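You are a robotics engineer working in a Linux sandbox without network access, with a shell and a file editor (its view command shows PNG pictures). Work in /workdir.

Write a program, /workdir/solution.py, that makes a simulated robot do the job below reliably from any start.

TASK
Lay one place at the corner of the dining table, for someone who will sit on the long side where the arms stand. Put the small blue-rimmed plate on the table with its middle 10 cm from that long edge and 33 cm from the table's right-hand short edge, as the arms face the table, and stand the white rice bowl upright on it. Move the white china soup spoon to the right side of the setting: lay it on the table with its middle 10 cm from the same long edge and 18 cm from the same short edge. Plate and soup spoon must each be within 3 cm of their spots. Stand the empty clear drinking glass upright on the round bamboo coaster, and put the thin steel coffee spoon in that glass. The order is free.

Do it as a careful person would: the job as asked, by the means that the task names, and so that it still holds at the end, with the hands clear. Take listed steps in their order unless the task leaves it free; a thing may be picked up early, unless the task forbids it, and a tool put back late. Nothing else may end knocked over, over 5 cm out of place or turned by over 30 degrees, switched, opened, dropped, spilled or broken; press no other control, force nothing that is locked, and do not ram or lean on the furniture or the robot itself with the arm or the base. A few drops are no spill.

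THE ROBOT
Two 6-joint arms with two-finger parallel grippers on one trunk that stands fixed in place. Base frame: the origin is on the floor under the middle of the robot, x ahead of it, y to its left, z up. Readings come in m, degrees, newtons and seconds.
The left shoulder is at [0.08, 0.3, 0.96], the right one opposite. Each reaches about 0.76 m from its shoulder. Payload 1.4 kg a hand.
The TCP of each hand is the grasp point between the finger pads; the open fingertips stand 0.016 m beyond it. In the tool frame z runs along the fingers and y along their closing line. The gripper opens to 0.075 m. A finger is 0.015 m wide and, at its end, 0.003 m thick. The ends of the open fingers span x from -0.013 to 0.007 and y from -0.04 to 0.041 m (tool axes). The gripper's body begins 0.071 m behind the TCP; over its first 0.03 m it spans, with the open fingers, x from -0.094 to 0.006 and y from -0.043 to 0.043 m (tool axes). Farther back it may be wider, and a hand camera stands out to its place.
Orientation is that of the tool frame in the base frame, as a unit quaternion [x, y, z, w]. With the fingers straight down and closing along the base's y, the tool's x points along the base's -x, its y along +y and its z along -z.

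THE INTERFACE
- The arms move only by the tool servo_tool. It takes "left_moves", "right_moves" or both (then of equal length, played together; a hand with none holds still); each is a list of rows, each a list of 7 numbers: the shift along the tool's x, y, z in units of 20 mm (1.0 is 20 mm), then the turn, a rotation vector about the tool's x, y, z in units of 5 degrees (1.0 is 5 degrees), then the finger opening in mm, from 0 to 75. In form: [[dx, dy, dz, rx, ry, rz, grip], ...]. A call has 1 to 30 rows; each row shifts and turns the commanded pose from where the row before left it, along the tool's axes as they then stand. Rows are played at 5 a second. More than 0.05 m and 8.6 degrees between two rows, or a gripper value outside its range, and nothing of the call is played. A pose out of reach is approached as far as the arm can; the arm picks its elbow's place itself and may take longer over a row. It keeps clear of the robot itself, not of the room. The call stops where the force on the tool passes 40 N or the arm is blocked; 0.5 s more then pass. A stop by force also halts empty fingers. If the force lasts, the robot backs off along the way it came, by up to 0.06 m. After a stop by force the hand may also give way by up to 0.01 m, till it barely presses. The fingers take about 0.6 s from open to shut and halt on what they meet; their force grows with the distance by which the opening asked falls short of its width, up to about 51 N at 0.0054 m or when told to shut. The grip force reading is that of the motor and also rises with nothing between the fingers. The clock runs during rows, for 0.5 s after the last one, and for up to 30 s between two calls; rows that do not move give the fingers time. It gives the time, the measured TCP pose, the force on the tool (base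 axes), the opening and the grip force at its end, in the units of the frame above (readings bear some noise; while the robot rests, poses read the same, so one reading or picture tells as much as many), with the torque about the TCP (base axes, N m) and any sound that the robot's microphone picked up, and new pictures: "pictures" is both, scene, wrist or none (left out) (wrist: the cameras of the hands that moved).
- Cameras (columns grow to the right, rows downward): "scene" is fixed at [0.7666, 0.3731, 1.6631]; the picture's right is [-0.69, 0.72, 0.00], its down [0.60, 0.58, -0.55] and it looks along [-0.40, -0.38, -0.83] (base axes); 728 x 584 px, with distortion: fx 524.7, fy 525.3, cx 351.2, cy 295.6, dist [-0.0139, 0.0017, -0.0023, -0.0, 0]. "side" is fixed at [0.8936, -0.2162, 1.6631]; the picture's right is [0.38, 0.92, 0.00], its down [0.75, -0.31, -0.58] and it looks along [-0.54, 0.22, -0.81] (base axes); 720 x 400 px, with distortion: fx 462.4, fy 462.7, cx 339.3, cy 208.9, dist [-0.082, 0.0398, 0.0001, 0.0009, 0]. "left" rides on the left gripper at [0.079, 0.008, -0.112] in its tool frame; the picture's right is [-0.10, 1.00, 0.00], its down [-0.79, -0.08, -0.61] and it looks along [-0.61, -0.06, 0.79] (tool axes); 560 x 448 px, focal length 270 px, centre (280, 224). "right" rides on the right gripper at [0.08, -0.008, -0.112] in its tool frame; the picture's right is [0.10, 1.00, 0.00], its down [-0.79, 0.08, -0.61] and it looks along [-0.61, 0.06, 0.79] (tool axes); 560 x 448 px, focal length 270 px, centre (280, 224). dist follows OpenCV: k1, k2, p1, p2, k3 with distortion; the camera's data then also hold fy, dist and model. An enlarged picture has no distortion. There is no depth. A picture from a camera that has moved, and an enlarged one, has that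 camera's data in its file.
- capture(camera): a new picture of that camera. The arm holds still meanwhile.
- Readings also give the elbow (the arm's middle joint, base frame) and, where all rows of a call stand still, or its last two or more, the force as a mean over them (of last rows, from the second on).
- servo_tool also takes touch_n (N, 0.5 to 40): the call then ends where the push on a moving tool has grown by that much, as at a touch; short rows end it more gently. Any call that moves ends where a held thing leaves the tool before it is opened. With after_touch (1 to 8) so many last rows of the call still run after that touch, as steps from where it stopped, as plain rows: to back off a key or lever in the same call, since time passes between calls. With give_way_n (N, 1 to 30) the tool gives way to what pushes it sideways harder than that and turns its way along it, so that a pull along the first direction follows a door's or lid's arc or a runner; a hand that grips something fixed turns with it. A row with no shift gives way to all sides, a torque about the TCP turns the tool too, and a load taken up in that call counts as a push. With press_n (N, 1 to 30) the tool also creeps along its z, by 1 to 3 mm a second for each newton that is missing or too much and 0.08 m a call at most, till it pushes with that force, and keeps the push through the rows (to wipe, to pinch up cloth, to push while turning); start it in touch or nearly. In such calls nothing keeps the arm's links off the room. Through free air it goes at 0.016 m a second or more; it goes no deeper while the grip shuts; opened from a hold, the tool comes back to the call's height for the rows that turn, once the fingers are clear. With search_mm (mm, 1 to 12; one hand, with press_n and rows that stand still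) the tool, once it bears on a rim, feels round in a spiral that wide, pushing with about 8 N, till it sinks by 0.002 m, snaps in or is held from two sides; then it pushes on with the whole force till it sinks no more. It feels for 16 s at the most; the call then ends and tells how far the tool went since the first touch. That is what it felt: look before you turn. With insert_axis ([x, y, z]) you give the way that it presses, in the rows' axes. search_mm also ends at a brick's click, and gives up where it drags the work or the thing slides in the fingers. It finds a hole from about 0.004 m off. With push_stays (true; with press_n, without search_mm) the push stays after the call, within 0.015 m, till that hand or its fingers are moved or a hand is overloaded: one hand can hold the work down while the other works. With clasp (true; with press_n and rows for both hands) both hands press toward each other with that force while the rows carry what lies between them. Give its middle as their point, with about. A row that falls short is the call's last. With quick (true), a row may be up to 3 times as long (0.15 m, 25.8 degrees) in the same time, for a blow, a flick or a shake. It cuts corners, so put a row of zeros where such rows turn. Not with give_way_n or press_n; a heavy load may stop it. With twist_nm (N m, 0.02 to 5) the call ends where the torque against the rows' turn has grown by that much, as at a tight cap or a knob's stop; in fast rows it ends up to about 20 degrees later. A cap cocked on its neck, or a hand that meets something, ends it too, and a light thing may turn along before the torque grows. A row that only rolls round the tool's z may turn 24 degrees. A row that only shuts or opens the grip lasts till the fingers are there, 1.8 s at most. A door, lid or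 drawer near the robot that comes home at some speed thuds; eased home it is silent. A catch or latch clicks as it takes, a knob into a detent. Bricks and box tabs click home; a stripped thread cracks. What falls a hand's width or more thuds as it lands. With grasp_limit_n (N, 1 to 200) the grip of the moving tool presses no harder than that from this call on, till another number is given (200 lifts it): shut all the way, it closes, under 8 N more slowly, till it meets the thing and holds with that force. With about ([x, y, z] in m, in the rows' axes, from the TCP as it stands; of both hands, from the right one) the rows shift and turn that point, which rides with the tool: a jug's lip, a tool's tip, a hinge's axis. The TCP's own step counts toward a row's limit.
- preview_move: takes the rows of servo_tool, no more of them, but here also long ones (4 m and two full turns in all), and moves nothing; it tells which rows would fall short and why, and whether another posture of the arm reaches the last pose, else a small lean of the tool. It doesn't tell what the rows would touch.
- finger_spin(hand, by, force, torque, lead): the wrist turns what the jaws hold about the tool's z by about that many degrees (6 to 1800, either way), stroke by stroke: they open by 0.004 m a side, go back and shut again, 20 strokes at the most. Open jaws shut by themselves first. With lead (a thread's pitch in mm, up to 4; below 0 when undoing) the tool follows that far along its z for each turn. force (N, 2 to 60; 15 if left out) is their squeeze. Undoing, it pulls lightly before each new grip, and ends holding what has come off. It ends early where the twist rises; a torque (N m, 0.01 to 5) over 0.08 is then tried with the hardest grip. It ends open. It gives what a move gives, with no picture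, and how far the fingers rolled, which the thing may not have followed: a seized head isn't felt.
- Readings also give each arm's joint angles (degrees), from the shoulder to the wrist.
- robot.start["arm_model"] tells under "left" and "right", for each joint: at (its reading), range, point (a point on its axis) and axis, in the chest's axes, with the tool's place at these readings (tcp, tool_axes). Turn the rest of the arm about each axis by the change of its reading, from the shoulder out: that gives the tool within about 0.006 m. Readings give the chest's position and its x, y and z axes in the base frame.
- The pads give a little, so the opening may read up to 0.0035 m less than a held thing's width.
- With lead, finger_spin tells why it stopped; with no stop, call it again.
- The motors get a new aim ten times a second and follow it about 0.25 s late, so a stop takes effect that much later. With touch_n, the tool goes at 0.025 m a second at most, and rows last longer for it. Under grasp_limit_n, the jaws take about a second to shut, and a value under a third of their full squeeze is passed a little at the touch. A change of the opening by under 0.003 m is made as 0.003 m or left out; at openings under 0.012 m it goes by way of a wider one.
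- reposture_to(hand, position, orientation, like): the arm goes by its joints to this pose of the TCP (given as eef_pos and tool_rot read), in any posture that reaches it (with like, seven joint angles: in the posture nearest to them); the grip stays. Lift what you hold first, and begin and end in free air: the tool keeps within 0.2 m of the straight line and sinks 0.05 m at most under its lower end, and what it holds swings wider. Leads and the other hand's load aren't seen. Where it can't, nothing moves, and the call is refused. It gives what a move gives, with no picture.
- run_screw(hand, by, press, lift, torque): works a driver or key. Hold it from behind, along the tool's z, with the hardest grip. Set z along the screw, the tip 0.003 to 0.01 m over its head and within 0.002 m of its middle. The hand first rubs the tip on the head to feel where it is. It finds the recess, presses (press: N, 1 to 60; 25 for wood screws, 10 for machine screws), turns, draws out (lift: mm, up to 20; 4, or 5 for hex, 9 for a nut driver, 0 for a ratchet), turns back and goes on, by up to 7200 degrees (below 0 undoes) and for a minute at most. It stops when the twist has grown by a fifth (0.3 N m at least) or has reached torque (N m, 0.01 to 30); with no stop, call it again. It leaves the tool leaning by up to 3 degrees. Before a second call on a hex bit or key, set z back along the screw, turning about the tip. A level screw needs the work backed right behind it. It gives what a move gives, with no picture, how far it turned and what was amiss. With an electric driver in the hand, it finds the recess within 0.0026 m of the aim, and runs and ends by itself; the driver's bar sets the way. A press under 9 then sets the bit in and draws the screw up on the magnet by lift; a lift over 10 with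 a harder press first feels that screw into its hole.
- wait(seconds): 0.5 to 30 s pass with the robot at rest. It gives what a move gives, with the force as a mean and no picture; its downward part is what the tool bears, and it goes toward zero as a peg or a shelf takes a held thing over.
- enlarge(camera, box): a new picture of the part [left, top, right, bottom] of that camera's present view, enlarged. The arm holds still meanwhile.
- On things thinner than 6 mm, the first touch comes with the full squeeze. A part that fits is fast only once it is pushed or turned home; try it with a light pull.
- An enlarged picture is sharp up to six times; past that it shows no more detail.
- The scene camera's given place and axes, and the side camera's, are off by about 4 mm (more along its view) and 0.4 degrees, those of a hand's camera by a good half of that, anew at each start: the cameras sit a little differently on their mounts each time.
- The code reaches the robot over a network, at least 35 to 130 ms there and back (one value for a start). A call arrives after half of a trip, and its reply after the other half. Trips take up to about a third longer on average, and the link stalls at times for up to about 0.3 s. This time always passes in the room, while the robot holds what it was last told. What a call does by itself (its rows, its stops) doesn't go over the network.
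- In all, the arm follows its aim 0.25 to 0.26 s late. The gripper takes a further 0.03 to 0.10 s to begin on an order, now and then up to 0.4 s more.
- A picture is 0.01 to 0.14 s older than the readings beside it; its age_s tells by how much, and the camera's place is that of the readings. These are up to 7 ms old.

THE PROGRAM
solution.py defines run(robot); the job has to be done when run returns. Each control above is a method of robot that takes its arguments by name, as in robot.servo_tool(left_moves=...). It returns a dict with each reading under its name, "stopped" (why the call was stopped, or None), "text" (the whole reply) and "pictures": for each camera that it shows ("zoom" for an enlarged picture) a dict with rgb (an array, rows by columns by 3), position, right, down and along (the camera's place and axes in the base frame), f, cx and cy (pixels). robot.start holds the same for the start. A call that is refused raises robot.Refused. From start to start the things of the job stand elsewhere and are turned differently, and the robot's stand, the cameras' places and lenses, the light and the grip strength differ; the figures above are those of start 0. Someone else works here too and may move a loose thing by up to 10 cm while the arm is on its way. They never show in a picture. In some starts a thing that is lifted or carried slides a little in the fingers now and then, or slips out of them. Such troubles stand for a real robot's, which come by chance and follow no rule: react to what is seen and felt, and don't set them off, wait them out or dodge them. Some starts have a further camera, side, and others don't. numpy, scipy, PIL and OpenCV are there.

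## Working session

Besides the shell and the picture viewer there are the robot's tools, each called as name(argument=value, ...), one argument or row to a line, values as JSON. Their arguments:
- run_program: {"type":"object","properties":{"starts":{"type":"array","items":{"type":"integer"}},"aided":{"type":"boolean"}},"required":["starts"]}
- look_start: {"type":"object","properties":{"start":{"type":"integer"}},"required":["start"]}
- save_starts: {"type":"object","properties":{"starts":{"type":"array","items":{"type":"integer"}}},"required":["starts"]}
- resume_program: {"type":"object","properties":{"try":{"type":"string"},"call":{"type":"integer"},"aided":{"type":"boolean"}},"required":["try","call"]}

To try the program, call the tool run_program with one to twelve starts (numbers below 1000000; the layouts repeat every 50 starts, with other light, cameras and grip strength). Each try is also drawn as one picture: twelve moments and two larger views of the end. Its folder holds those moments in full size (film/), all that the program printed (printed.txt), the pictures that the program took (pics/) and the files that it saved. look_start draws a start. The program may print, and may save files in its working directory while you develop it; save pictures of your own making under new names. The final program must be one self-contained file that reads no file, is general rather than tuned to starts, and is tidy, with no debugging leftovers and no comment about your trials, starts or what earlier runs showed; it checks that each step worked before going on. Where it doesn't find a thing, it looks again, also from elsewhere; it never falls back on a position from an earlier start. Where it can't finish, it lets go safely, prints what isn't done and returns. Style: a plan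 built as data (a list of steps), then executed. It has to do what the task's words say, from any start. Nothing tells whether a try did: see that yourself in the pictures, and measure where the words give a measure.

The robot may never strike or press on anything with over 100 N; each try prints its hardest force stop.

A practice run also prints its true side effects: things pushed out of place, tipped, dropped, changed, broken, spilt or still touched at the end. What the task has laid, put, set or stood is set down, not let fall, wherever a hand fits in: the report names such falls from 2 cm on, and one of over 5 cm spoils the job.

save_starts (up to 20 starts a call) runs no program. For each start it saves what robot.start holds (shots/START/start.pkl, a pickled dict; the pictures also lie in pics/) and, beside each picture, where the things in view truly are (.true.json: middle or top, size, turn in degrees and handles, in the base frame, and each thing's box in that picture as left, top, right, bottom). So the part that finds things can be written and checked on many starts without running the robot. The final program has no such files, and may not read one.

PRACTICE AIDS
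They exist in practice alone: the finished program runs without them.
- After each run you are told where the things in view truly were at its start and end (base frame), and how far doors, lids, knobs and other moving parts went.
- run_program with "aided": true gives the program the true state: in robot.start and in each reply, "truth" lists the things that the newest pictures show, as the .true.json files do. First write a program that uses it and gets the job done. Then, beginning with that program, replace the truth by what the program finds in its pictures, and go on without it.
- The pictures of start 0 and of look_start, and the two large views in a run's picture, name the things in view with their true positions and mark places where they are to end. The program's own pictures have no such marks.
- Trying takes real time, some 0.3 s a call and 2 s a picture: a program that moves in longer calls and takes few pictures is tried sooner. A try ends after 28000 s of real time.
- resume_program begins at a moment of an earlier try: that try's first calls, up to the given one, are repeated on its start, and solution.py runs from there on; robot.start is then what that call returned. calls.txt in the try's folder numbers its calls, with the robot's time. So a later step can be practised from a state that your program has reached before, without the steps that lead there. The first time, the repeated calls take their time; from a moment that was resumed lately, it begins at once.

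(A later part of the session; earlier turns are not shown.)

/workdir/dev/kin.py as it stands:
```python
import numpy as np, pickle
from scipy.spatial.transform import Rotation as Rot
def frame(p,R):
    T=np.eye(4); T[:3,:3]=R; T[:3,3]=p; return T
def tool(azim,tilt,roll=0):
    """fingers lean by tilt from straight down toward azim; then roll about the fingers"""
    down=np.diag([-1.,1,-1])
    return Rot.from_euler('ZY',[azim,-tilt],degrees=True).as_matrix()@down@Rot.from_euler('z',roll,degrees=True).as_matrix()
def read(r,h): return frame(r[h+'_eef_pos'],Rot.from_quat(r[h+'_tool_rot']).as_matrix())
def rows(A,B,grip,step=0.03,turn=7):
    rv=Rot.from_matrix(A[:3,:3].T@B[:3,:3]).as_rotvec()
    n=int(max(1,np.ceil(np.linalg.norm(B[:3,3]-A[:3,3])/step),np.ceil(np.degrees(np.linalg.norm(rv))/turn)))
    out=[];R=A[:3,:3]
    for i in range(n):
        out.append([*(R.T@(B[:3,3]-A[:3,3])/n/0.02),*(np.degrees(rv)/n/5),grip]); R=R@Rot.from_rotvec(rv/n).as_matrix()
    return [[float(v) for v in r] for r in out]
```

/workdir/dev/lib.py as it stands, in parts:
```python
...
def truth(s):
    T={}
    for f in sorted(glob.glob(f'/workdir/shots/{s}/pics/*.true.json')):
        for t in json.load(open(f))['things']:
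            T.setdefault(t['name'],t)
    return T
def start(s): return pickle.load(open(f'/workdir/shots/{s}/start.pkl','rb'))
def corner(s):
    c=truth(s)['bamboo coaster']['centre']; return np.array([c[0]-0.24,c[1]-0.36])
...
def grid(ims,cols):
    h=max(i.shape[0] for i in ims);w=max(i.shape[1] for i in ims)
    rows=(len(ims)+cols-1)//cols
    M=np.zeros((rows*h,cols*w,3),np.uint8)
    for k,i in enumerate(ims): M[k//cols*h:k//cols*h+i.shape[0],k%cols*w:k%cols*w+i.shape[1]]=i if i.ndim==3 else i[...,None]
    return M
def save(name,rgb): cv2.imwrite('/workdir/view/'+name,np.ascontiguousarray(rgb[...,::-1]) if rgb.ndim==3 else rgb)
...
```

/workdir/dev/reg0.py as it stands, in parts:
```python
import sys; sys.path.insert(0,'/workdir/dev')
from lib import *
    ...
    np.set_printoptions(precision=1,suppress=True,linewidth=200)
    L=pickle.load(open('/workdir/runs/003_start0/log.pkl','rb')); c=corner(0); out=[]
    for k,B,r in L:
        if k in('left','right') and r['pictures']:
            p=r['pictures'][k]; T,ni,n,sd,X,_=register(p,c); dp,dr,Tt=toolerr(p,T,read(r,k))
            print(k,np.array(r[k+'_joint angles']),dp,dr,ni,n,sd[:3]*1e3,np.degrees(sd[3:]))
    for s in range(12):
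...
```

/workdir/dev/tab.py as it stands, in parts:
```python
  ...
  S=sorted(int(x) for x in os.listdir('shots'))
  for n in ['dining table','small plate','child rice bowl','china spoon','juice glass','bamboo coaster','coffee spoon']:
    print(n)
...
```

```bash
cd /workdir
cat > dev/ik0.py <<'E'
import sys; sys.path.insert(0,'/workdir/dev')
from reg0 import *
import re
np.set_printoptions(precision=2,suppress=True,linewidth=200)
def fk(m,q):
    T=np.eye(4)
    for i,qi in zip((0,1,3,4,5,6),q):
        a=np.array(m['axis'][i]); a=a/np.linalg.norm(a); R=Rot.from_rotvec(a*np.radians(qi-m['at'][i])).as_matrix(); p=np.array(m['point'][i])
        T=T@frame(p-R@p,R)
    u,_,v=np.linalg.svd(np.array(m['tool_axes']).T)
    return frame([0,0,.96],np.eye(3))@T@frame(m['tcp'],u@v)
def ik(m,T,q0):
    def f(q):
        F=fk(m,q); return np.r_[(F-T)[:3,3],.2*Rot.from_matrix(F[:3,:3]@T[:3,:3].T).as_rotvec()]
    return least_squares(f,q0,xtol=1e-12,ftol=1e-12,gtol=1e-14).x
L=pickle.load(open('/workdir/runs/003_start0/log.pkl','rb')); S=L[0][2]
m=S['arm_model']['left']; prev=None
for l in open('/workdir/runs/005_start0/printed.txt'):
    if l.startswith('go') and 'None' in l:
        v=[np.array(x.replace(',',' ').split(),float) for x in re.findall(r'\[([^\]]+)\]',l)[:4]]
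        q=v[3][[0,1,3,4,5,6]]; B=frame(v[0]-v[1]/1e3,tool(10,0))
        if v[0][0]>.5 or q[3]>100: break
        qc=ik(m,B,q)
        if prev is not None: print(q-prev,'lag',qc-q)
        prev=q
    if 'stopped' in l: break
for h in('left','right'):
  m=S['arm_model'][h]; prev=None; ref=None; out=[]
  for k,B,r in L[9:]:
    if k==h and r['pictures']:
        q=np.array(r[h+'_joint angles'])[[0,1,3,4,5,6]]
        if ref is None and abs(q[3]-87.5)<.3 and q[0]>20: ref=B@np.linalg.inv(read(r,h)); ref=np.linalg.inv(B)@read(r,h)
        elif ref is not None and q[3]<87: out.append(np.r_[q-prev,ik(m,B@ref,q)-q])
        elif ref is not None: break
        prev=q
  out=np.array(out); 
  print(h,[ (np.mean(out[out[:,j]>1,6+j]).round(2),np.mean(out[out[:,j]<-1,6+j]).round(2)) for j in range(6)])
# finger outline
for h in('left','right'):
    ims=[cv2.resize(start(s)['pictures'][h]['rgb'][165:285,140:420],None,fx=3,fy=3,interpolation=cv2.INTER_CUBIC) for s in range(40)]
    save(f'f_{h}.png',np.median(ims,0).astype(np.uint8))
a=[cv2.imread(f'/workdir/view/f_{h}.png') for h in('left','right')]
cv2.imwrite('/workdir/view/f.png',np.clip(np.hstack(a)*1.6,0,255).astype(np.uint8))
E
python3 -W ignore dev/ik0.py
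```

```text
[  0.    3.4   7.2 -10.9   0.    0. ] lag [-0.03  1.05 -0.37 -0.08 -0.1   0.07]
[ 0.  -0.4 -2.6  5.   0.   0. ] lag [-0.03 -0.74 -1.08  0.42 -0.1   0.07]
[ 0.1  2.5  3.5 -8.2  0.   0. ] lag [-0.13  0.73  0.42 -0.34 -0.1   0.07]
[-0.1  1.1  0.7 -1.6  0.  -0.1] lag [-0.03  0.6   0.42 -0.42 -0.1   0.17]
[ 0.   0.6  0.2 -0.7  0.   0. ] lag [-0.03  0.51  0.53 -0.55 -0.1   0.17]
[ 0.   0.4  0.3 -0.8  0.   0. ] lag [-0.03  0.64  0.52 -0.56 -0.1   0.17]
[ 0.   0.6  0.2 -0.8  0.   0. ] lag [-0.03  0.57  0.59 -0.56 -0.1   0.17]
[ 0.   0.5  0.3 -0.8  0.   0. ] lag [-0.03  0.63  0.53 -0.56 -0.1   0.17]
[ 0.   0.   0.1 -0.1  0.   0. ] lag [-0.03  1.19  0.65 -1.24 -0.1   0.17]
[0. 0. 0. 0. 0. 0.] lag [-0.03  1.77  0.85 -2.01 -0.1   0.17]
[0. 0. 0. 0. 0. 0.] lag [-0.03  1.19  0.65 -1.24 -0.1   0.17]
[-0.1  0.   0.   0.   0.   0. ] lag [ 0.07  0.63  0.43 -0.46 -0.1   0.17]
[ 0.  -0.1 -0.1  0.1  0.   0. ] lag [ 0.07  0.17  0.29  0.24 -0.1   0.17]
[0.  0.  0.  0.8 0.  0. ] lag [ 0.07 -0.36  0.02  0.24 -0.1   0.17]
[0.  0.  0.  0.9 0.  0. ] lag [ 0.07 -0.89 -0.27  0.15 -0.1   0.17]
[ 0.1 -3.2 -2.6  5.8  0.   0. ] lag [-0.03 -0.95 -0.37  0.32 -0.1   0.17]
left [(np.float64(0.4), np.float64(3.23)), (np.float64(2.12), np.float64(4.48)), (np.float64(-4.64), np.float64(0.39)), (np.float64(-2.22), np.float64(0.04)), (np.float64(-5.08), np.float64(-2.67)), (np.float64(6.24), np.float64(1.0))]
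right [(np.float64(0.52), np.float64(3.23)), (np.float64(1.91), np.float64(1.68)), (np.float64(-1.53), np.float64(0.44)), (np.float64(-2.03), np.float64(-0.74)), (np.float64(-5.33), np.float64(-3.0)), (np.float64(5.99), np.float64(1.45))]
```

View /workdir/view/f.png

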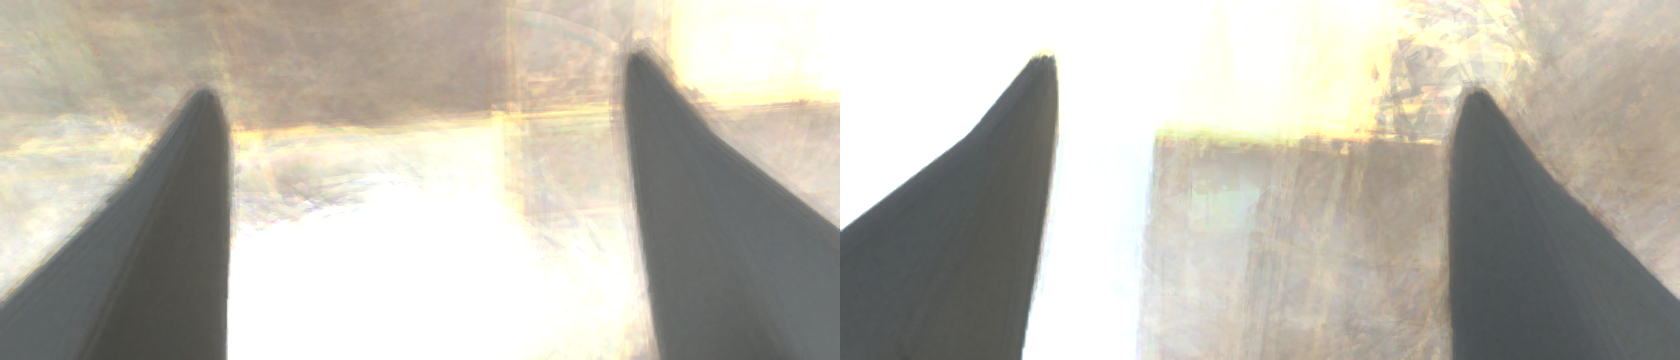

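```bash
cd /workdir; mkdir -p parts; cat > parts/1_base.py <<'E'
import itertools
from dataclasses import dataclass, field
from functools import cached_property

import cv2
import numpy as np
from scipy.optimize import least_squares
from scipy.spatial.transform import Rotation

# The table: its height, and its tile joints (first one from each edge, then their pitch).
TABLE_HEIGHT = 0.76
FIRST_JOINT, TILE_PITCH = 0.12, 0.195
WORK_AREA = ((-0.02, 0.33), (-0.02, 0.85))
UP = np.array([0.0, 0.0, 1.0])


# ---------------------------------------------------------------------------------------------
# Geometry. Poses are 4 x 4 matrices, single or stacked.
# ---------------------------------------------------------------------------------------------

def pose(position=(0, 0, 0), rotation=np.eye(3)):
    position, rotation = np.asarray(position, float), np.asarray(rotation, float)
    out = np.zeros(np.broadcast_shapes(position.shape[:-1], rotation.shape[:-2]) + (4, 4))
    out[..., :3, :3], out[..., :3, 3], out[..., 3, 3] = rotation, position, 1
    return out


def rotation(vector):
    vector = np.asarray(vector, float)
    return Rotation.from_rotvec(vector.reshape(-1, 3)).as_matrix().reshape(vector.shape + (3,))


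def turn(axis, degrees):
    return rotation(np.radians(degrees)[..., None] * np.eye(3)["xyz".index(axis)])


def rotation_between(a, b):
    """The rotation vector, in the common frame, that turns pose a's axes into pose b's."""
    return Rotation.from_matrix(b[..., :3, :3] @ np.swapaxes(a[..., :3, :3], -1, -2)).as_rotvec()


def nudged(base, change):
    """The pose shifted by change[:3] and turned about its own origin by change[3:]."""
    change = np.asarray(change, float)
    return pose(base[..., :3, 3] + change[..., :3], rotation(change[..., 3:]) @ base[..., :3, :3])


def shifted(base, shift):
    return pose(base[..., :3, 3] + shift, base[..., :3, :3])


def place(poses, points):
    """Points (m, 3) of a body at each of the poses."""
    return points @ np.swapaxes(poses[..., :3, :3], -1, -2) + poses[..., None, :3, 3]


def inverse(poses):
    return np.linalg.inv(poses)


def heading(vector):
    return np.degrees(np.arctan2(vector[..., 1], vector[..., 0]))


def length(vector):
    return np.linalg.norm(vector, axis=-1)


def lattice(*axes):
    return np.stack(np.meshgrid(*axes, indexing="ij"), -1).reshape(-1, len(axes))


def nearest_rotation(matrix):
    u, _, v = np.linalg.svd(np.asarray(matrix, float))
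    return u @ v


def polyline(corners, spacing):
    corners = np.asarray(corners, float)
    legs = [np.linspace(a, b, int(np.ceil(length(b - a) / spacing)), endpoint=False)
            for a, b in zip(corners, corners[1:])]
    return np.vstack(legs + [corners[-1:]])


def ring(radius, z, count=48, start=0, end=360):
    angle = np.radians(np.linspace(start, end, count + 1))
    return np.c_[np.c_[np.cos(angle), np.sin(angle)] * radius, np.full(count + 1, z)]


E
cat > parts/2_view.py <<'E'
# ---------------------------------------------------------------------------------------------
# Pictures, and where they were taken from
# ---------------------------------------------------------------------------------------------

CHANNELS = {
    "white": lambda rgb: rgb.min(-1),
    "grey": lambda rgb: rgb.mean(-1),
    "blue": lambda rgb: rgb[..., 2] - rgb[..., 0],
    "orange": lambda rgb: rgb[..., 0] - rgb[..., 2],
    "joint": lambda rgb: rgb[..., 0] - 0.7 * rgb[..., 1] - 0.3 * rgb[..., 2],
}


def camera_pose(picture):
    axes = np.transpose([picture["right"], picture["down"], picture["along"]])
    return pose(picture["position"], nearest_rotation(axes))


def sample(image, pixels):
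    """The image's values at the pixels (..., 2); zero outside it."""
    flat = np.clip(pixels, -9, 9999).astype(np.float32).reshape(-1, 2)
    rows = np.resize(flat, (-(-len(flat) // 1024), 1024, 2))
    values = cv2.remap(image, rows, None, cv2.INTER_LINEAR)
    return values.reshape((-1,) + image.shape[2:])[:len(flat)].reshape(pixels.shape[:-1] + image.shape[2:])


def edge_field(image, blur, contrast):
    """The image's gradient, saturating towards length 1 above the contrast (levels a pixel)."""
    smooth = cv2.GaussianBlur(image, (0, 0), blur)
    gradient = np.dstack([cv2.Sobel(smooth, cv2.CV_32F, 1, 0), cv2.Sobel(smooth, cv2.CV_32F, 0, 1)]) / 8
    return gradient / np.sqrt((gradient ** 2).sum(-1, keepdims=True) + contrast ** 2)


class View:
    """An undistorted picture with the pose of its camera."""

    def __init__(self, picture, where):
        self.pose = where
        self.focal = np.array([picture["f"], picture.get("fy", picture["f"])])
        self.centre = np.array([picture["cx"], picture["cy"]]) - 0.5
        self.rgb = picture["rgb"].astype(np.float32)
        self.clear = np.ones(self.rgb.shape[:2], np.float32)
        if "dist" in picture:
            lens = np.diag([*self.focal, 1.0])
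            lens[:2, 2] = self.centre
            self.rgb, self.clear = (cv2.undistort(image, lens, np.array(picture["dist"], float))
                                    for image in (self.rgb, self.clear))
            self.clear = cv2.erode(np.floor(self.clear + 0.01), np.ones((7, 7)))
        self._edges = {}

    def pixels(self, points, where=None):
        where = self.pose if where is None else where
        local = (points - where[..., None, :3, 3]) @ where[..., :3, :3]
        return local[..., :2] / np.maximum(local[..., 2:], 1e-4) * self.focal + self.centre

    def distance(self, point):
        return length(point - self.pose[:3, 3])

    def edges(self, channel, blur, contrast):
        key = channel, blur, contrast
        if key not in self._edges:
            self._edges[key] = edge_field(CHANNELS[channel](self.rgb), blur, contrast) * self.clear[..., None]
        return self._edges[key]

    def top_view(self, image, xs, ys, z):
        """The image as it lies on the level plane at height z; rows follow x, columns y."""
        return sample(image, self.pixels(lattice(xs, ys, [z]))).reshape(len(xs), len(ys), *image.shape[2:])

    @cached_property
    def joints(self):
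        """How much each pixel looks like a thin orange tile joint."""
        orange = cv2.GaussianBlur(CHANNELS["joint"](self.rgb), (0, 0), 0.8)
        disc = cv2.getStructuringElement(cv2.MORPH_ELLIPSE, (15, 15))
        return cv2.morphologyEx(orange, cv2.MORPH_TOPHAT, disc) * self.clear


def joint_lines():
    """Points on the tile joints of the table's near part, and the joints' directions there."""
    places = FIRST_JOINT + TILE_PITCH * np.arange(6)
    long = lattice(places[:3], np.arange(0.006, 1.1, 0.007), [0])
    short = lattice(np.arange(0.006, 0.56, 0.007), places, [0])
    return np.vstack([long, short]), np.repeat([[0, 1, 0], [1, 0, 0]], [len(long), len(short)], axis=0)


def find_corner(views):
    """The table's near right corner (x, y), from views whose poses are in the base frame."""
    step = 0.002
    xs, ys = np.arange(0.1, 1.0, step), np.arange(-0.8, 0.7, step)
    joints, borders = np.zeros((2, len(xs), len(ys))), np.zeros((2, len(xs), len(ys)))
    for view in views:
        seen = cv2.erode(np.floor(view.top_view(view.clear, xs, ys, TABLE_HEIGHT) + 0.01), np.ones((9, 9)))
        ridge = np.clip(view.top_view(view.joints, xs, ys, TABLE_HEIGHT) / 25, 0, 1)
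        warmth = edge_field(view.top_view(CHANNELS["orange"](view.rgb), xs, ys, TABLE_HEIGHT), 2, 2)
        for axis, along in enumerate([(41, 1), (1, 41)]):
            line = cv2.blur(ridge * seen, along)
            joints[axis] += line - cv2.blur(line, (15, 15))
            borders[axis] += warmth[..., 1 - axis] * seen

    def beyond(image, axis, reach):
        """At each cell, the mean of the image from there on along the axis."""
        size = (int(reach / step), 1) if axis else (1, int(reach / step))
        return cv2.blur(image, size, anchor=(0, 0), borderType=cv2.BORDER_CONSTANT)

    score = 0
    for axis, reach in enumerate([0.7, 0.3]):
        lines = cv2.GaussianBlur(beyond(joints[axis], 1 - axis, reach), (0, 0), 1.5)
        score = score + beyond(borders[axis], 1 - axis, reach)
        for k in range(-1, 2 + axis):
            offset = round((FIRST_JOINT + k * TILE_PITCH) / step)
            score = score + np.roll(lines, -offset, axis) * (1 if k >= 0 else -1)
    i, j = np.unravel_index(score[:len(xs) // 2, :len(ys) // 2].argmax(), (len(xs) // 2, len(ys) // 2))
    return np.array([xs[i], ys[j]])


def joints_in_sight(view, farthest):
    points, directions = joint_lines()
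    margin = np.abs(view.pixels(points) - view.centre) - view.centre
    distance = view.distance(points)
    keep = (margin < 30).all(1) & (distance > 0.07) & (distance < farthest)
    return points[keep], directions[keep]


def aim_roughly(view, pivot):
    """Turns the view about the pivot until the tile joints roughly fit; for errors up to 9 degrees."""
    points = joints_in_sight(view, 0.6)[0][::2]
    angles = np.radians(np.arange(-9, 9.1))
    turns = pose(pivot) @ pose(rotation=rotation(lattice(angles, angles, angles))) @ pose(-pivot)
    ridge = cv2.GaussianBlur(np.clip(view.joints - 8, 0, 20), (0, 0), 3)
    scores = sample(ridge, view.pixels(points, turns @ view.pose)) @ (1 / view.distance(points))
    view.pose = turns[scores.argmax()] @ view.pose


def register(view, spread, spans, farthest):
    """Fits the view's pose to the tile joints.

    spread is the covariance of the present pose's error, spans are the shrinking search widths
    in pixels. Returns the covariance that remains and the number of joint points that fit.
    """
    points, directions = joints_in_sight(view, farthest)
    whiten = inverse(np.linalg.cholesky(spread))
    first, change, noise = view.pose, np.zeros(6), 1.0

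    def misfit(change):
        return ((view.pixels(points[found], nudged(first, change)) - seen) * normals[found]).sum(1)

    def residuals(change):
        error = misfit(change)
        robust = np.sign(error) * scale * np.sqrt(np.log1p((error / scale) ** 2))
        return np.r_[robust / noise, whiten @ change]

    for span in spans:
        now = nudged(first, change)
        pixels = view.pixels(points, now)
        tangents = view.pixels(points + 1e-3 * directions, now) - pixels
        normals = tangents[:, ::-1] * [-1, 1] / (length(tangents)[:, None] + 1e-9)
        steps = np.arange(-span - 5, span + 5.1, 0.5)
        across = pixels[:, None] + steps[:, None] * normals[:, None]
        profiles = sample(view.joints, across)
        best = np.where(np.abs(steps) <= span, profiles, 0).argmax(1)
        peak = profiles[np.arange(len(points)), best]
        found = (peak > 14) & (sample(view.clear, across).min(1) > 0.5)
        weights = np.maximum(profiles - peak[:, None] / 2, 0) * (np.abs(steps - steps[best, None]) <= 6)
        offsets = weights[found] @ steps / weights[found].sum(1)
        seen, scale = pixels[found] + offsets[:, None] * normals[found], max(0.5, span / 8)
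        solution = least_squares(residuals, change, x_scale=np.sqrt(np.diag(spread)))
        change = solution.x
    view.pose = nudged(first, change)
    return inverse(solution.jac.T @ solution.jac), int((np.abs(misfit(change)) < 1).sum())


def fixed_views(pictures, corner):
    """Views of the fixed cameras in the table frame, each fitted to the tile joints."""
    views = {}
    for name, picture in pictures.items():
        views[name] = View(picture, pose([*-corner, -TABLE_HEIGHT]) @ camera_pose(picture))
        register(views[name], np.diag([0.008] * 3 + [0.01] * 3) ** 2, (10, 5, 3), 3.0)
    return views


E
cat > dev/build.py <<'E'
import glob,sys
src=''.join(open(f).read() for f in sorted(glob.glob('/workdir/parts/[0-9]*.py')))
open('/workdir/dev/core.py','w').write(src)
if len(sys.argv)>1:
    extra=''.join(open(f).read() for f in sys.argv[1:] if f!='final')
    open('/workdir/solution.py','w').write(src+extra)
E
python3 dev/build.py; cat > dev/t_corner.py <<'E'
import sys,time; sys.path.insert(0,'/workdir/dev')
import lib
from core import *
np.set_printoptions(precision=1,suppress=True,linewidth=200)
E=[];N=[]
for s in range(40):
    d=lib.start(s); c=lib.corner(s); P={k:p for k,p in d['pictures'].items() if k in('scene','side')}
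    assert all(p['model']=='radial' for p in P.values())
    t=time.time()
    for ks in(['scene'],['side'],['scene','side']):
        e=(find_corner([View(P[k],camera_pose(P[k])) for k in ks])-c)*1e3; E.append(e)
        if abs(e).max()>16: print(s,ks,e)
    for k in P:
        v=View(P[k],pose([*-c,-.76])@camera_pose(P[k])); p0=v.pose
        cov,n=register(v,np.diag([0.008] * 3 + [0.01] * 3) ** 2,(10,5,3),3); N.append(np.r_[n,(v.pose-p0)[:3,3]*1e3,np.degrees(rotation_between(p0,v.pose)),np.sqrt(np.diag(cov))[:3]*1e3])
print(np.std(E,0),time.time()-t); N=np.array(N); print(N.min(0),N.mean(0),N.std(0),sep='\n')
E
python3 dev/t_corner.py
```

```text
15 ['side'] [ -2. 310.]
18 ['side'] [  0. 314.]
30 ['side'] [  2. 196.]
[ 4.3 44. ] 0.35335421562194824
[141.   -9.3 -10.7  -9.7  -0.6  -0.4  -0.4   1.    0.5   0.8]
[339.9   0.1  -1.8  -1.3   0.    0.   -0.    2.4   1.8   1.8]
[84.6  3.   3.2  3.4  0.2  0.2  0.2  0.8  0.8  1. ]
```

```bash
cd /workdir; cat > dev/fitspoon.py <<'E'
import sys,time,pickle; sys.path.insert(0,'/workdir/dev')
import lib
from core import *
from kin import read
from scipy.optimize import minimize
np.set_printoptions(precision=4,suppress=True,linewidth=200)
L=pickle.load(open('/workdir/runs/003_start0/log.pkl','rb')); c=lib.corner(0); B=pose([*-c,-.76]); T=lib.truth(0)
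V={}; corr={}
for k,n,r in L:
    if k in('scene','side'):
        p=r['pictures'][k]; v=fixed_views({k:p},c)[k]; last=v.pose@inverse(camera_pose(p))
    if k=='zoom':
        p=r['pictures']['zoom']; V.setdefault(n,[]).append(View(p,last@camera_pose(p)))
W=[]
for k,n,r in L:
    if k in('left','right') and r['pictures']:
        p=r['pictures'][k]; v=View(p,B@camera_pose(p)); aim_roughly(v,(B@read(r,k))[:3,3]); cov,nn=register(v,np.diag([.02]*3+[.05]*3)**2,(12,6,3),.55)
        v.clear[260:]=0; v.clear[180:,120:220]=0; v.clear[180:,335:440]=0
        if nn>120: W.append(v)
def spoon(x,sp=0.004):
    st=x[:12].reshape(4,3); cs,a,b,z,tl=x[12:]
    side=polyline(st,sp); m=side*[1,-1,1]
    handle=np.vstack([side[::-1],m])
    bowl=ring([a,b],z,24,-160,160); bowl[:,2]+=bowl[:,0]*tl*100; bowl[:,0]+=cs
    return [handle,bowl]
def score(strokes,P,views,blur):
    s=0
    for v in views:
        G=v.edges('white',blur,40)
        for st in strokes:
            uv=v.pixels(place(P,st)); d=np.diff(uv,axis=0); d/=length(d)[:,None]+1e-9
            g=sample(G,(uv[1:]+uv[:-1])/2); s+=(g[:,0]*d[:,1]-g[:,1]*d[:,0]).sum()/len(d)*(1.5 if len(d)>24 else 1)
    return s
out=[]
for name,x0 in(('china spoon',[-.0675,.0055,.003,-.052,.008,.011,-.006,.005,.018,.014,.0042,.01,.04,.0275,.02,.012,0]),('coffee spoon',[-.075,.003,.002,-.055,.0042,.006,.022,.0027,.01,.045,.0023,.006,.059,.016,.011,.006,0])):
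    t=T[name]; x=np.r_[x0,0,0,0]; views=V[name]*3+W
    def P(x): return pose([t['centre'][0]-c[0]+x[-3],t['centre'][1]-c[1],0],turn('z',t['yaw']+x[-1]*500))
    views=[v for v in views if sample(v.clear,v.pixels(P(x)[None,:3,3]))[0]>0]
    def fixed(x):
        st=x[:12].reshape(4,3); side=np.vstack([np.linspace(a,b,n,endpoint=False) for a,b,n in zip(st,st[1:],(4,10,5))]+[st[-1:]])
        return [np.vstack([side[::-1],side*[1,-1,1]]),spoon(x[:17])[1]]
    for blur in(3,1.5):
        x=minimize(lambda y:-score(fixed(y/1e3),P(y/1e3),views,blur),x*1e3,method='Powell',options=dict(xtol=.05,ftol=1e-4,maxiter=4),bounds=[(a-5,a+5) for a in x*1e3]).x/1e3
    print(name,len(views),x,score(fixed(x),P(x),views,1.5))
    for v in V[name]:
        im=v.rgb.astype(np.uint8).copy()
        for st in fixed(x):
            for q in v.pixels(place(P(x),st)): cv2.circle(im,(int(q[0]+.5),int(q[1]+.5)),1,(255,0,0),-1)
        u=v.pixels(P(x)[None,:3,3])[0].astype(int); out.append(im[max(u[1]-190,0):u[1]+170,max(u[0]-250,0):u[0]+250])
lib.save('z.png',lib.grid(out,4))
E
time python3 dev/fitspoon.py
```

```text
china spoon 21 [-0.0687  0.0066  0.0025 -0.0468  0.0082  0.0066 -0.0063  0.0046  0.0184  0.0069  0.0048  0.0137  0.0381  0.0279  0.0201  0.0119  0.0001  0.0005  0.0099 -0.0002] 32.80417541391904
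coffee spoon 23 [-0.0754  0.0035  0.0029 -0.0451  0.0041  0.0067  0.0139  0.0026  0.01    0.0351  0.0023  0.0097  0.0588  0.0155  0.0112  0.0046  0.0001  0.0002  0.0099 -0.0006] 29.80063890313117
real	0m9.772s
user	0m12.260s
sys	0m0.752s
```

View /workdir/view/z.png

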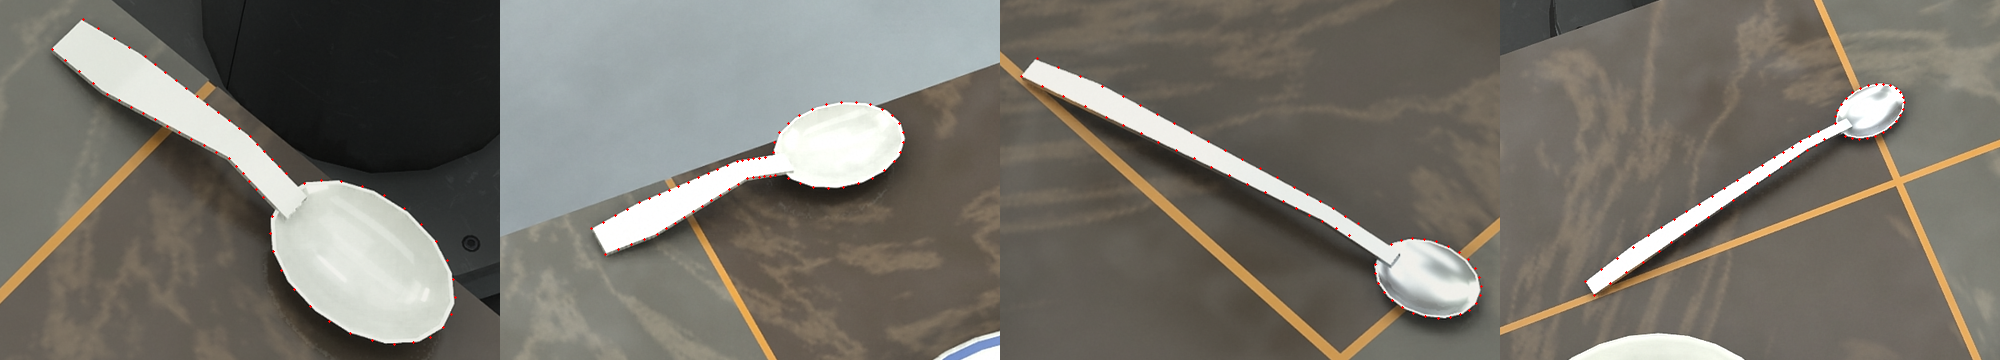

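```bash
cd /workdir; cat > parts/3_things.py <<'E'
# ---------------------------------------------------------------------------------------------
# The things, and finding them. A thing's frame lies on the table under its middle; a spoon's
# x runs from the handle to the bowl.
# ---------------------------------------------------------------------------------------------

@dataclass
class Stroke:
    """A piece of outline, anticlockwise from above. The channel rises inward (sign 1), falls
    inward (-1) or just changes (0)."""
    points: np.ndarray
    channel: str
    sign: int = 1
    weight: float = 1.0


@dataclass
class Shape:
    outline: list
    level: float                 # height of the outline's most telling part
    columns: np.ndarray          # the room it takes: upright cylinders (x, y, radius, top)
    headings: tuple = (0,)       # the ways it can be turned that look different
    contrast: float = 10.0
    sure: float = 0.5            # the match from which one picture counts as showing it
    faces_camera: bool = False   # the outline is a silhouette, given for a camera along x


def spoon_shape(handle, bowl, **rest):
    """handle: stations (x, half width, z); bowl: (x, half length, half width, z)."""
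    side = polyline(handle, 0.004)
    oval = ring(bowl[1:3], bowl[3], 20, -160, 160) + [bowl[0], 0, 0]
    spine = polyline(handle, 0.012)
    columns = [(x, 0, half, z) for x, half, z in spine]
    columns += [(bowl[0] + k * (bowl[1] - bowl[2]), 0, bowl[2], bowl[3]) for k in (-1, 1)]
    return Shape([Stroke(np.vstack([side[::-1], side * [1, -1, 1]]), "white", weight=1.5), Stroke(oval, "white")],
                 columns=np.array(columns), headings=tuple(range(0, 360, 4)), **rest)


PLATE_RADII, PLATE_RIM = np.array([0.080, 0.076]), 0.022
BOWL_RADIUS, BOWL_RIM = 0.055, 0.056
GLASS_RADIUS, GLASS_FOOT, GLASS_RIM = 0.036, 0.0295, 0.085
COASTER_RADIUS, COASTER_TOP = 0.047, 0.006
GLASS_SIDE = polyline([ring(GLASS_FOOT, 0.004, 1, 84)[0], ring(GLASS_RADIUS, GLASS_RIM - 0.004, 1, 84)[0]], 0.006)

SHAPES = {
    "plate": Shape(
        [Stroke(ring(PLATE_RADII * 0.915, PLATE_RIM - 0.001), "blue", -1),
         Stroke(ring(PLATE_RADII * 0.915, PLATE_RIM - 0.001), "white"),
         Stroke(ring(PLATE_RADII * 0.985, PLATE_RIM), "blue")],
        PLATE_RIM, np.array([(0, 0, PLATE_RADII[0], PLATE_RIM)]), headings=(0, 45, 90, 135)),
    "bowl": Shape(
        [Stroke(ring(BOWL_RADIUS, BOWL_RIM), "white")],
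        BOWL_RIM, np.array([(0, 0, BOWL_RADIUS, BOWL_RIM)])),
    "coaster": Shape(
        [Stroke(ring(COASTER_RADIUS - 0.001, COASTER_TOP - 0.001), "orange")],
        COASTER_TOP, np.array([(0, 0, COASTER_RADIUS, COASTER_TOP)])),
    "glass": Shape(
        [Stroke(ring(GLASS_RADIUS, GLASS_RIM), "grey", 0, 2.0),
         Stroke(GLASS_SIDE, "grey", 0, 0.6), Stroke(GLASS_SIDE * [1, -1, 1], "grey", 0, 0.6),
         Stroke(ring(GLASS_FOOT, 0.002, 14, -70, 70), "grey", 0, 0.3)],
        GLASS_RIM, np.array([(0, 0, GLASS_RADIUS, GLASS_RIM)]), contrast=4.0, sure=0.3, faces_camera=True),
    "soup spoon": spoon_shape(
        [(-0.068, 0.0066, 0.0025), (-0.047, 0.0082, 0.0066), (-0.005, 0.0046, 0.0184), (0.011, 0.0046, 0.0125)],
        (0.039, 0.028, 0.020, 0.012), level=0.012),
    "coffee spoon": spoon_shape(
        [(-0.075, 0.0035, 0.003), (-0.050, 0.0041, 0.0065), (0.025, 0.0025, 0.0103), (0.044, 0.0023, 0.0065)],
        (0.059, 0.0157, 0.011, 0.005), level=0.007),
}


def match(shape, view, poses, blur=1):
    """How well the view shows the outline at each pose (at most 1), and the part of it in sight."""
    toward = place(inverse(poses), view.pose[None, :3, 3])[:, 0]
    if shape.faces_camera:
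        poses = poses @ pose(rotation=turn("z", heading(toward)))
    score = in_sight = 0
    for stroke in shape.outline:
        pixels = view.pixels(place(poses, stroke.points))
        middles, legs = (pixels[:, 1:] + pixels[:, :-1]) / 2, np.diff(pixels, axis=1)
        legs /= length(legs)[..., None] + 1e-9
        edges = sample(view.edges(stroke.channel, blur, shape.contrast), middles)
        across = edges[..., 0] * legs[..., 1] - edges[..., 1] * legs[..., 0]
        if stroke.sign:
            fit = stroke.sign * across * np.sign(toward[:, 2:])
        else:
            fit = across ** 2 - (edges * legs).sum(-1) ** 2
        score = score + stroke.weight * fit.mean(1)
        in_sight = in_sight + stroke.weight * sample(view.clear, middles).mean(1)
    total = sum(stroke.weight for stroke in shape.outline)
    return score / total, in_sight / total


def best_fit(shape, views, start, vary, steps):
    """Searches round the start, in ever finer steps (m). vary(pose, step) gives the poses to try."""
    for step in steps:
        poses = vary(start, step)
        total = 0
        for view in views:
            step_in_pixels = step * view.focal[0] / view.distance(start[:3, 3])
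            total = total + match(shape, view, poses, 1 if step_in_pixels < 2 else 2 if step_in_pixels < 4 else 3)[0]
        start = poses[np.argmax(total)]
    return start


def refine(shape, views, start, steps=(0.002, 0.0008, 0.0003)):
    """The best fitting pose near the start for a thing that stands on a level surface."""
    reach = np.arange(-3, 4)
    radians_per_metre = {1: 0, 4: 150}.get(len(shape.headings), 15)
    turns = reach * radians_per_metre if radians_per_metre else [0]
    changes = lattice(reach, reach, [0], [0], [0], turns)
    return best_fit(shape, views, start, lambda at, step: nudged(at, changes * step), steps)


def evidence(shape, views, where):
    """The match in each of the views that has enough of the outline in sight, best first."""
    results = [np.ravel(match(shape, view, where[None])) for view in views]
    return sorted((score / max(in_sight, 0.6) for score, in_sight in results if in_sight > 0.3), reverse=True)


def proposals(shape, views, z, count):
    """The likeliest poses in the whole work area, from top views at the outline's level."""
    step, half = 0.002, 45
    xs, ys = (np.arange(low - half * step, high + half * step, step) for low, high in WORK_AREA)
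    strokes = [stroke for stroke in shape.outline if np.ptp(stroke.points[:, 2]) < 0.02
               and abs(stroke.points[:, 2].mean() - shape.level) < 0.01]

    def as_complex(vectors, sign):
        numbers = vectors[..., 0] + 1j * vectors[..., 1]
        return sign * numbers if sign else numbers ** 2

    spectra = []
    for stroke in strokes:
        total = 0
        for view in views:
            top = view.top_view(CHANNELS[stroke.channel](view.rgb), xs, ys, z + shape.level)
            clear = cv2.erode(view.top_view(view.clear, xs, ys, z + shape.level), np.ones((5, 5)))
            total = total + as_complex(edge_field(top, 0.9, shape.contrast)[..., ::-1], stroke.sign) * clear
        spectra.append(fft2(total.astype(np.complex64)))
    scores = []
    for angle in shape.headings:
        product = 0
        for stroke, spectrum in zip(strokes, spectra):
            points = polyline(stroke.points @ turn("z", angle).T, step / 2)[:, :2]
            legs = np.diff(points, axis=0)
            inward = legs[:, ::-1] * [-1, 1] / length(legs)[:, None]
            kernel = np.zeros(spectrum.shape, np.complex64)
            np.add.at(kernel, tuple(np.round(points[1:] / step).astype(int).T),
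                      as_complex(inward, abs(stroke.sign)) * stroke.weight / len(legs))
            product = product + spectrum * fft2(kernel).conj()
        scores.append(ifft2(product).real[half:-half, half:-half])
    best, which = np.max(scores, 0), np.argmax(scores, 0)
    peaks = np.argwhere(best == cv2.dilate(best, np.ones((9, 9))))
    peaks = peaks[np.argsort(-best[tuple(peaks.T)])[:count]]
    return [pose([xs[i + half], ys[j + half], z], turn("z", shape.headings[which[i, j]])) for i, j in peaks]


E
sed -i 's/^from scipy.optimize import least_squares/from scipy.fft import fft2, ifft2\nfrom scipy.optimize import least_squares/' parts/1_base.py
python3 dev/build.py; cat > dev/t_find.py <<'E'
import sys,time; sys.path.insert(0,'/workdir/dev')
import lib
from core import *
np.set_printoptions(precision=2,suppress=True,linewidth=200)
N={'plate':'small plate','bowl':'child rice bowl','coaster':'bamboo coaster','glass':'juice glass','soup spoon':'china spoon','coffee spoon':'coffee spoon'}
cams=sys.argv[1].split(','); names=sys.argv[2].split(',') if len(sys.argv)>2 else list(N)
R={n:[] for n in names}
for s in range(40):
    d=lib.start(s); c=lib.corner(s); T=lib.truth(s)
    V=list(fixed_views({k:d['pictures'][k] for k in cams},c).values())
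    for n in names:
        t0=time.time(); sh=SHAPES[n]; t=T[N[n]]; tp=np.array(t['centre'][:2])-c
        C=[refine(sh,V,p) for p in proposals(sh,V,0,8)]
        ev=[evidence(sh,V,p) for p in C]; tot=np.array([sum(e) for e in ev])
        err=np.array([length(p[:2,3]-tp) for p in C]); good=err<0.008
        if 'spoon' in n: good&=np.array([abs((heading(p[:3,0])-t['yaw']+180)%360-180)<10 for p in C])
        g=tot[good].max() if good.any() else 0; b=tot[err>0.02].max() if (err>0.02).any() else 0
        i=np.where(good,tot,-1).argmax()
        R[n].append((g,b,*(C[i][:2,3]-tp)*1e3*good.any(),time.time()-t0))
        if g<b+0.1*len(cams): print(s,n,'true',tp,np.array(ev[i]) if good.any() else None,'false',C[np.where(err>.02,tot,-1).argmax()][:2,3],np.array(ev[np.where(err>.02,tot,-1).argmax()]))
for n in names:
    r=np.array(R[n]); print(n,'true',np.percentile(r[:,0],[0,10,50]),'false',np.percentile(r[:,1],[50,90,100]),'err',r[:,2:4].mean(0),r[:,2:4].std(0),abs(r[:,2:4]).max(),'t',r[:,4].mean().round(2))
E
python3 dev/t_find.py scene > /tmp/a.txt & python3 dev/t_find.py scene,side > /tmp/b.txt; wait; cat /tmp/a.txt; echo; cat /tmp/b.txt
```

```text
1 glass true [0.22 0.05] [0.44] false [0.25 0.32] [0.66]
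3 glass true [0.06 0.12] [0.7] false [0.27 0.35] [0.66]
4 glass true [0.23 0.05] [0.72] false [0.26 0.39] [0.74]
5 glass true [0.24 0.04] [0.57] false [0.27 0.32] [0.61]
6 coffee spoon true [0.05 0.32] [0.56] false [0.01 0.33] [0.5]
7 glass true [0.06 0.05] [0.62] false [0.27 0.31] [0.62]
8 glass true [0.07 0.12] [0.77] false [0.27 0.39] [0.69]
9 glass true [0.03 0.11] [0.61] false [0.27 0.33] [0.7]
12 glass true [0.06 0.12] [0.71] false [0.26 0.4 ] [0.65]
13 glass true [0.07 0.08] [0.72] false [0.26 0.41] [0.68]
17 glass true [0.14 0.06] [0.77] false [0.27 0.32] [0.69]
18 glass true [0.07 0.12] [0.78] false [0.27 0.39] [0.7]
19 glass true [0.04 0.12] [0.68] false [0.27 0.42] [0.65]
20 glass true [0.08 0.12] [0.78] false [0.27 0.38] [0.76]
21 glass true [0.05 0.1 ] [0.62] false [0.26 0.32] [0.63]
23 glass true [0.24 0.05] [0.78] false [0.27 0.37] [0.72]
24 glass true [0.05 0.05] [0.57] false [0.28 0.32] [0.48]
25 soup spoon true [0.06 0.42] None false [0.08 0.12] [0.44]
26 glass true [0.09 0.19] [0.62] false [0.27 0.34] [0.7]
28 glass true [0.04 0.08] [0.72] false [0.29 0.38] [0.66]
29 glass true [0.04 0.13] [0.75] false [0.27 0.34] [0.67]
32 coffee spoon true [0.04 0.31] [0.54] false [0.01 0.27] [0.49]
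33 glass true [0.09 0.12] [0.72] false [0.26 0.41] [0.7]
35 glass true [0.18 0.06] [0.7] false [0.27 0.38] [0.71]
36 glass true [0.06 0.11] [0.72] false [0.27 0.41] [0.65]
37 glass true [0.19 0.03] [0.78] false [0.25 0.4 ] [0.72]
38 soup spoon true [0.05 0.59] [0.57] false [0.08 0.31] [0.6]
plate true [0.49 0.54 0.59] false [0.14 0.18 0.19] err [ 1.63 -1.2 ] [1.04 1.47] 3.80000000000022 t 0.43
bowl true [0.83 0.91 0.95] false [0.34 0.4  0.47] err [0.04 0.96] [1.51 1.65] 4.000000000000253 t 0.1
coaster true [0.54 0.65 0.73] false [0.36 0.46 0.48] err [ 0.47 -0.16] [0.49 1.26] 2.29999999999958 t 0.09
glass true [0.44 0.61 0.72] false [0.65 0.72 0.76] err [-0.35 -0.27] [1.56 1.51] 3.2999999999997613 t 0.16
soup spoon true [0.   0.79 0.95] false [0.55 0.59 0.7 ] err [ 0.11 -0.35] [0.41 0.49] 1.3000000000000997 t 0.84
coffee spoon true [0.54 0.8  0.93] false [0.58 0.63 0.7 ] err [ 0.17 -0.59] [1.17 0.87] 3.30000000000015 t 0.83

29 glass true [0.04 0.13] [0.75 0.33] false [0.27 0.34] [0.67 0.36]
36 coffee spoon true [0.05 0.33] [0.74 0.24] false [0.02 0.54] [0.5  0.49]
plate true [1.02 1.06 1.13] false [0.23 0.26 0.28] err [ 1.55 -1.54] [0.77 0.97] 3.500000000000336 t 0.57
bowl true [1.69 1.79 1.89] false [0.66 0.72 0.76] err [-0.06  0.74] [1.44 1.56] 3.80000000000022 t 0.15
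coaster true [1.33 1.43 1.53] false [0.62 0.78 0.94] err [ 0.2  -0.48] [0.54 0.75] 1.699999999999674 t 0.12
glass true [0.94 1.17 1.35] false [0.68 0.8  1.06] err [-0.26 -0.21] [1.42 1.47] 3.499999999999795 t 0.18
soup spoon true [1.3  1.6  1.87] false [1.06 1.18 1.23] err [ 0.11 -0.36] [0.36 0.53] 2.5999999999993806 t 0.93
coffee spoon true [0.98 1.45 1.76] false [1.12 1.2  1.34] err [-0.16 -0.46] [0.97 0.65] 3.4999999999998437 t 0.87
```

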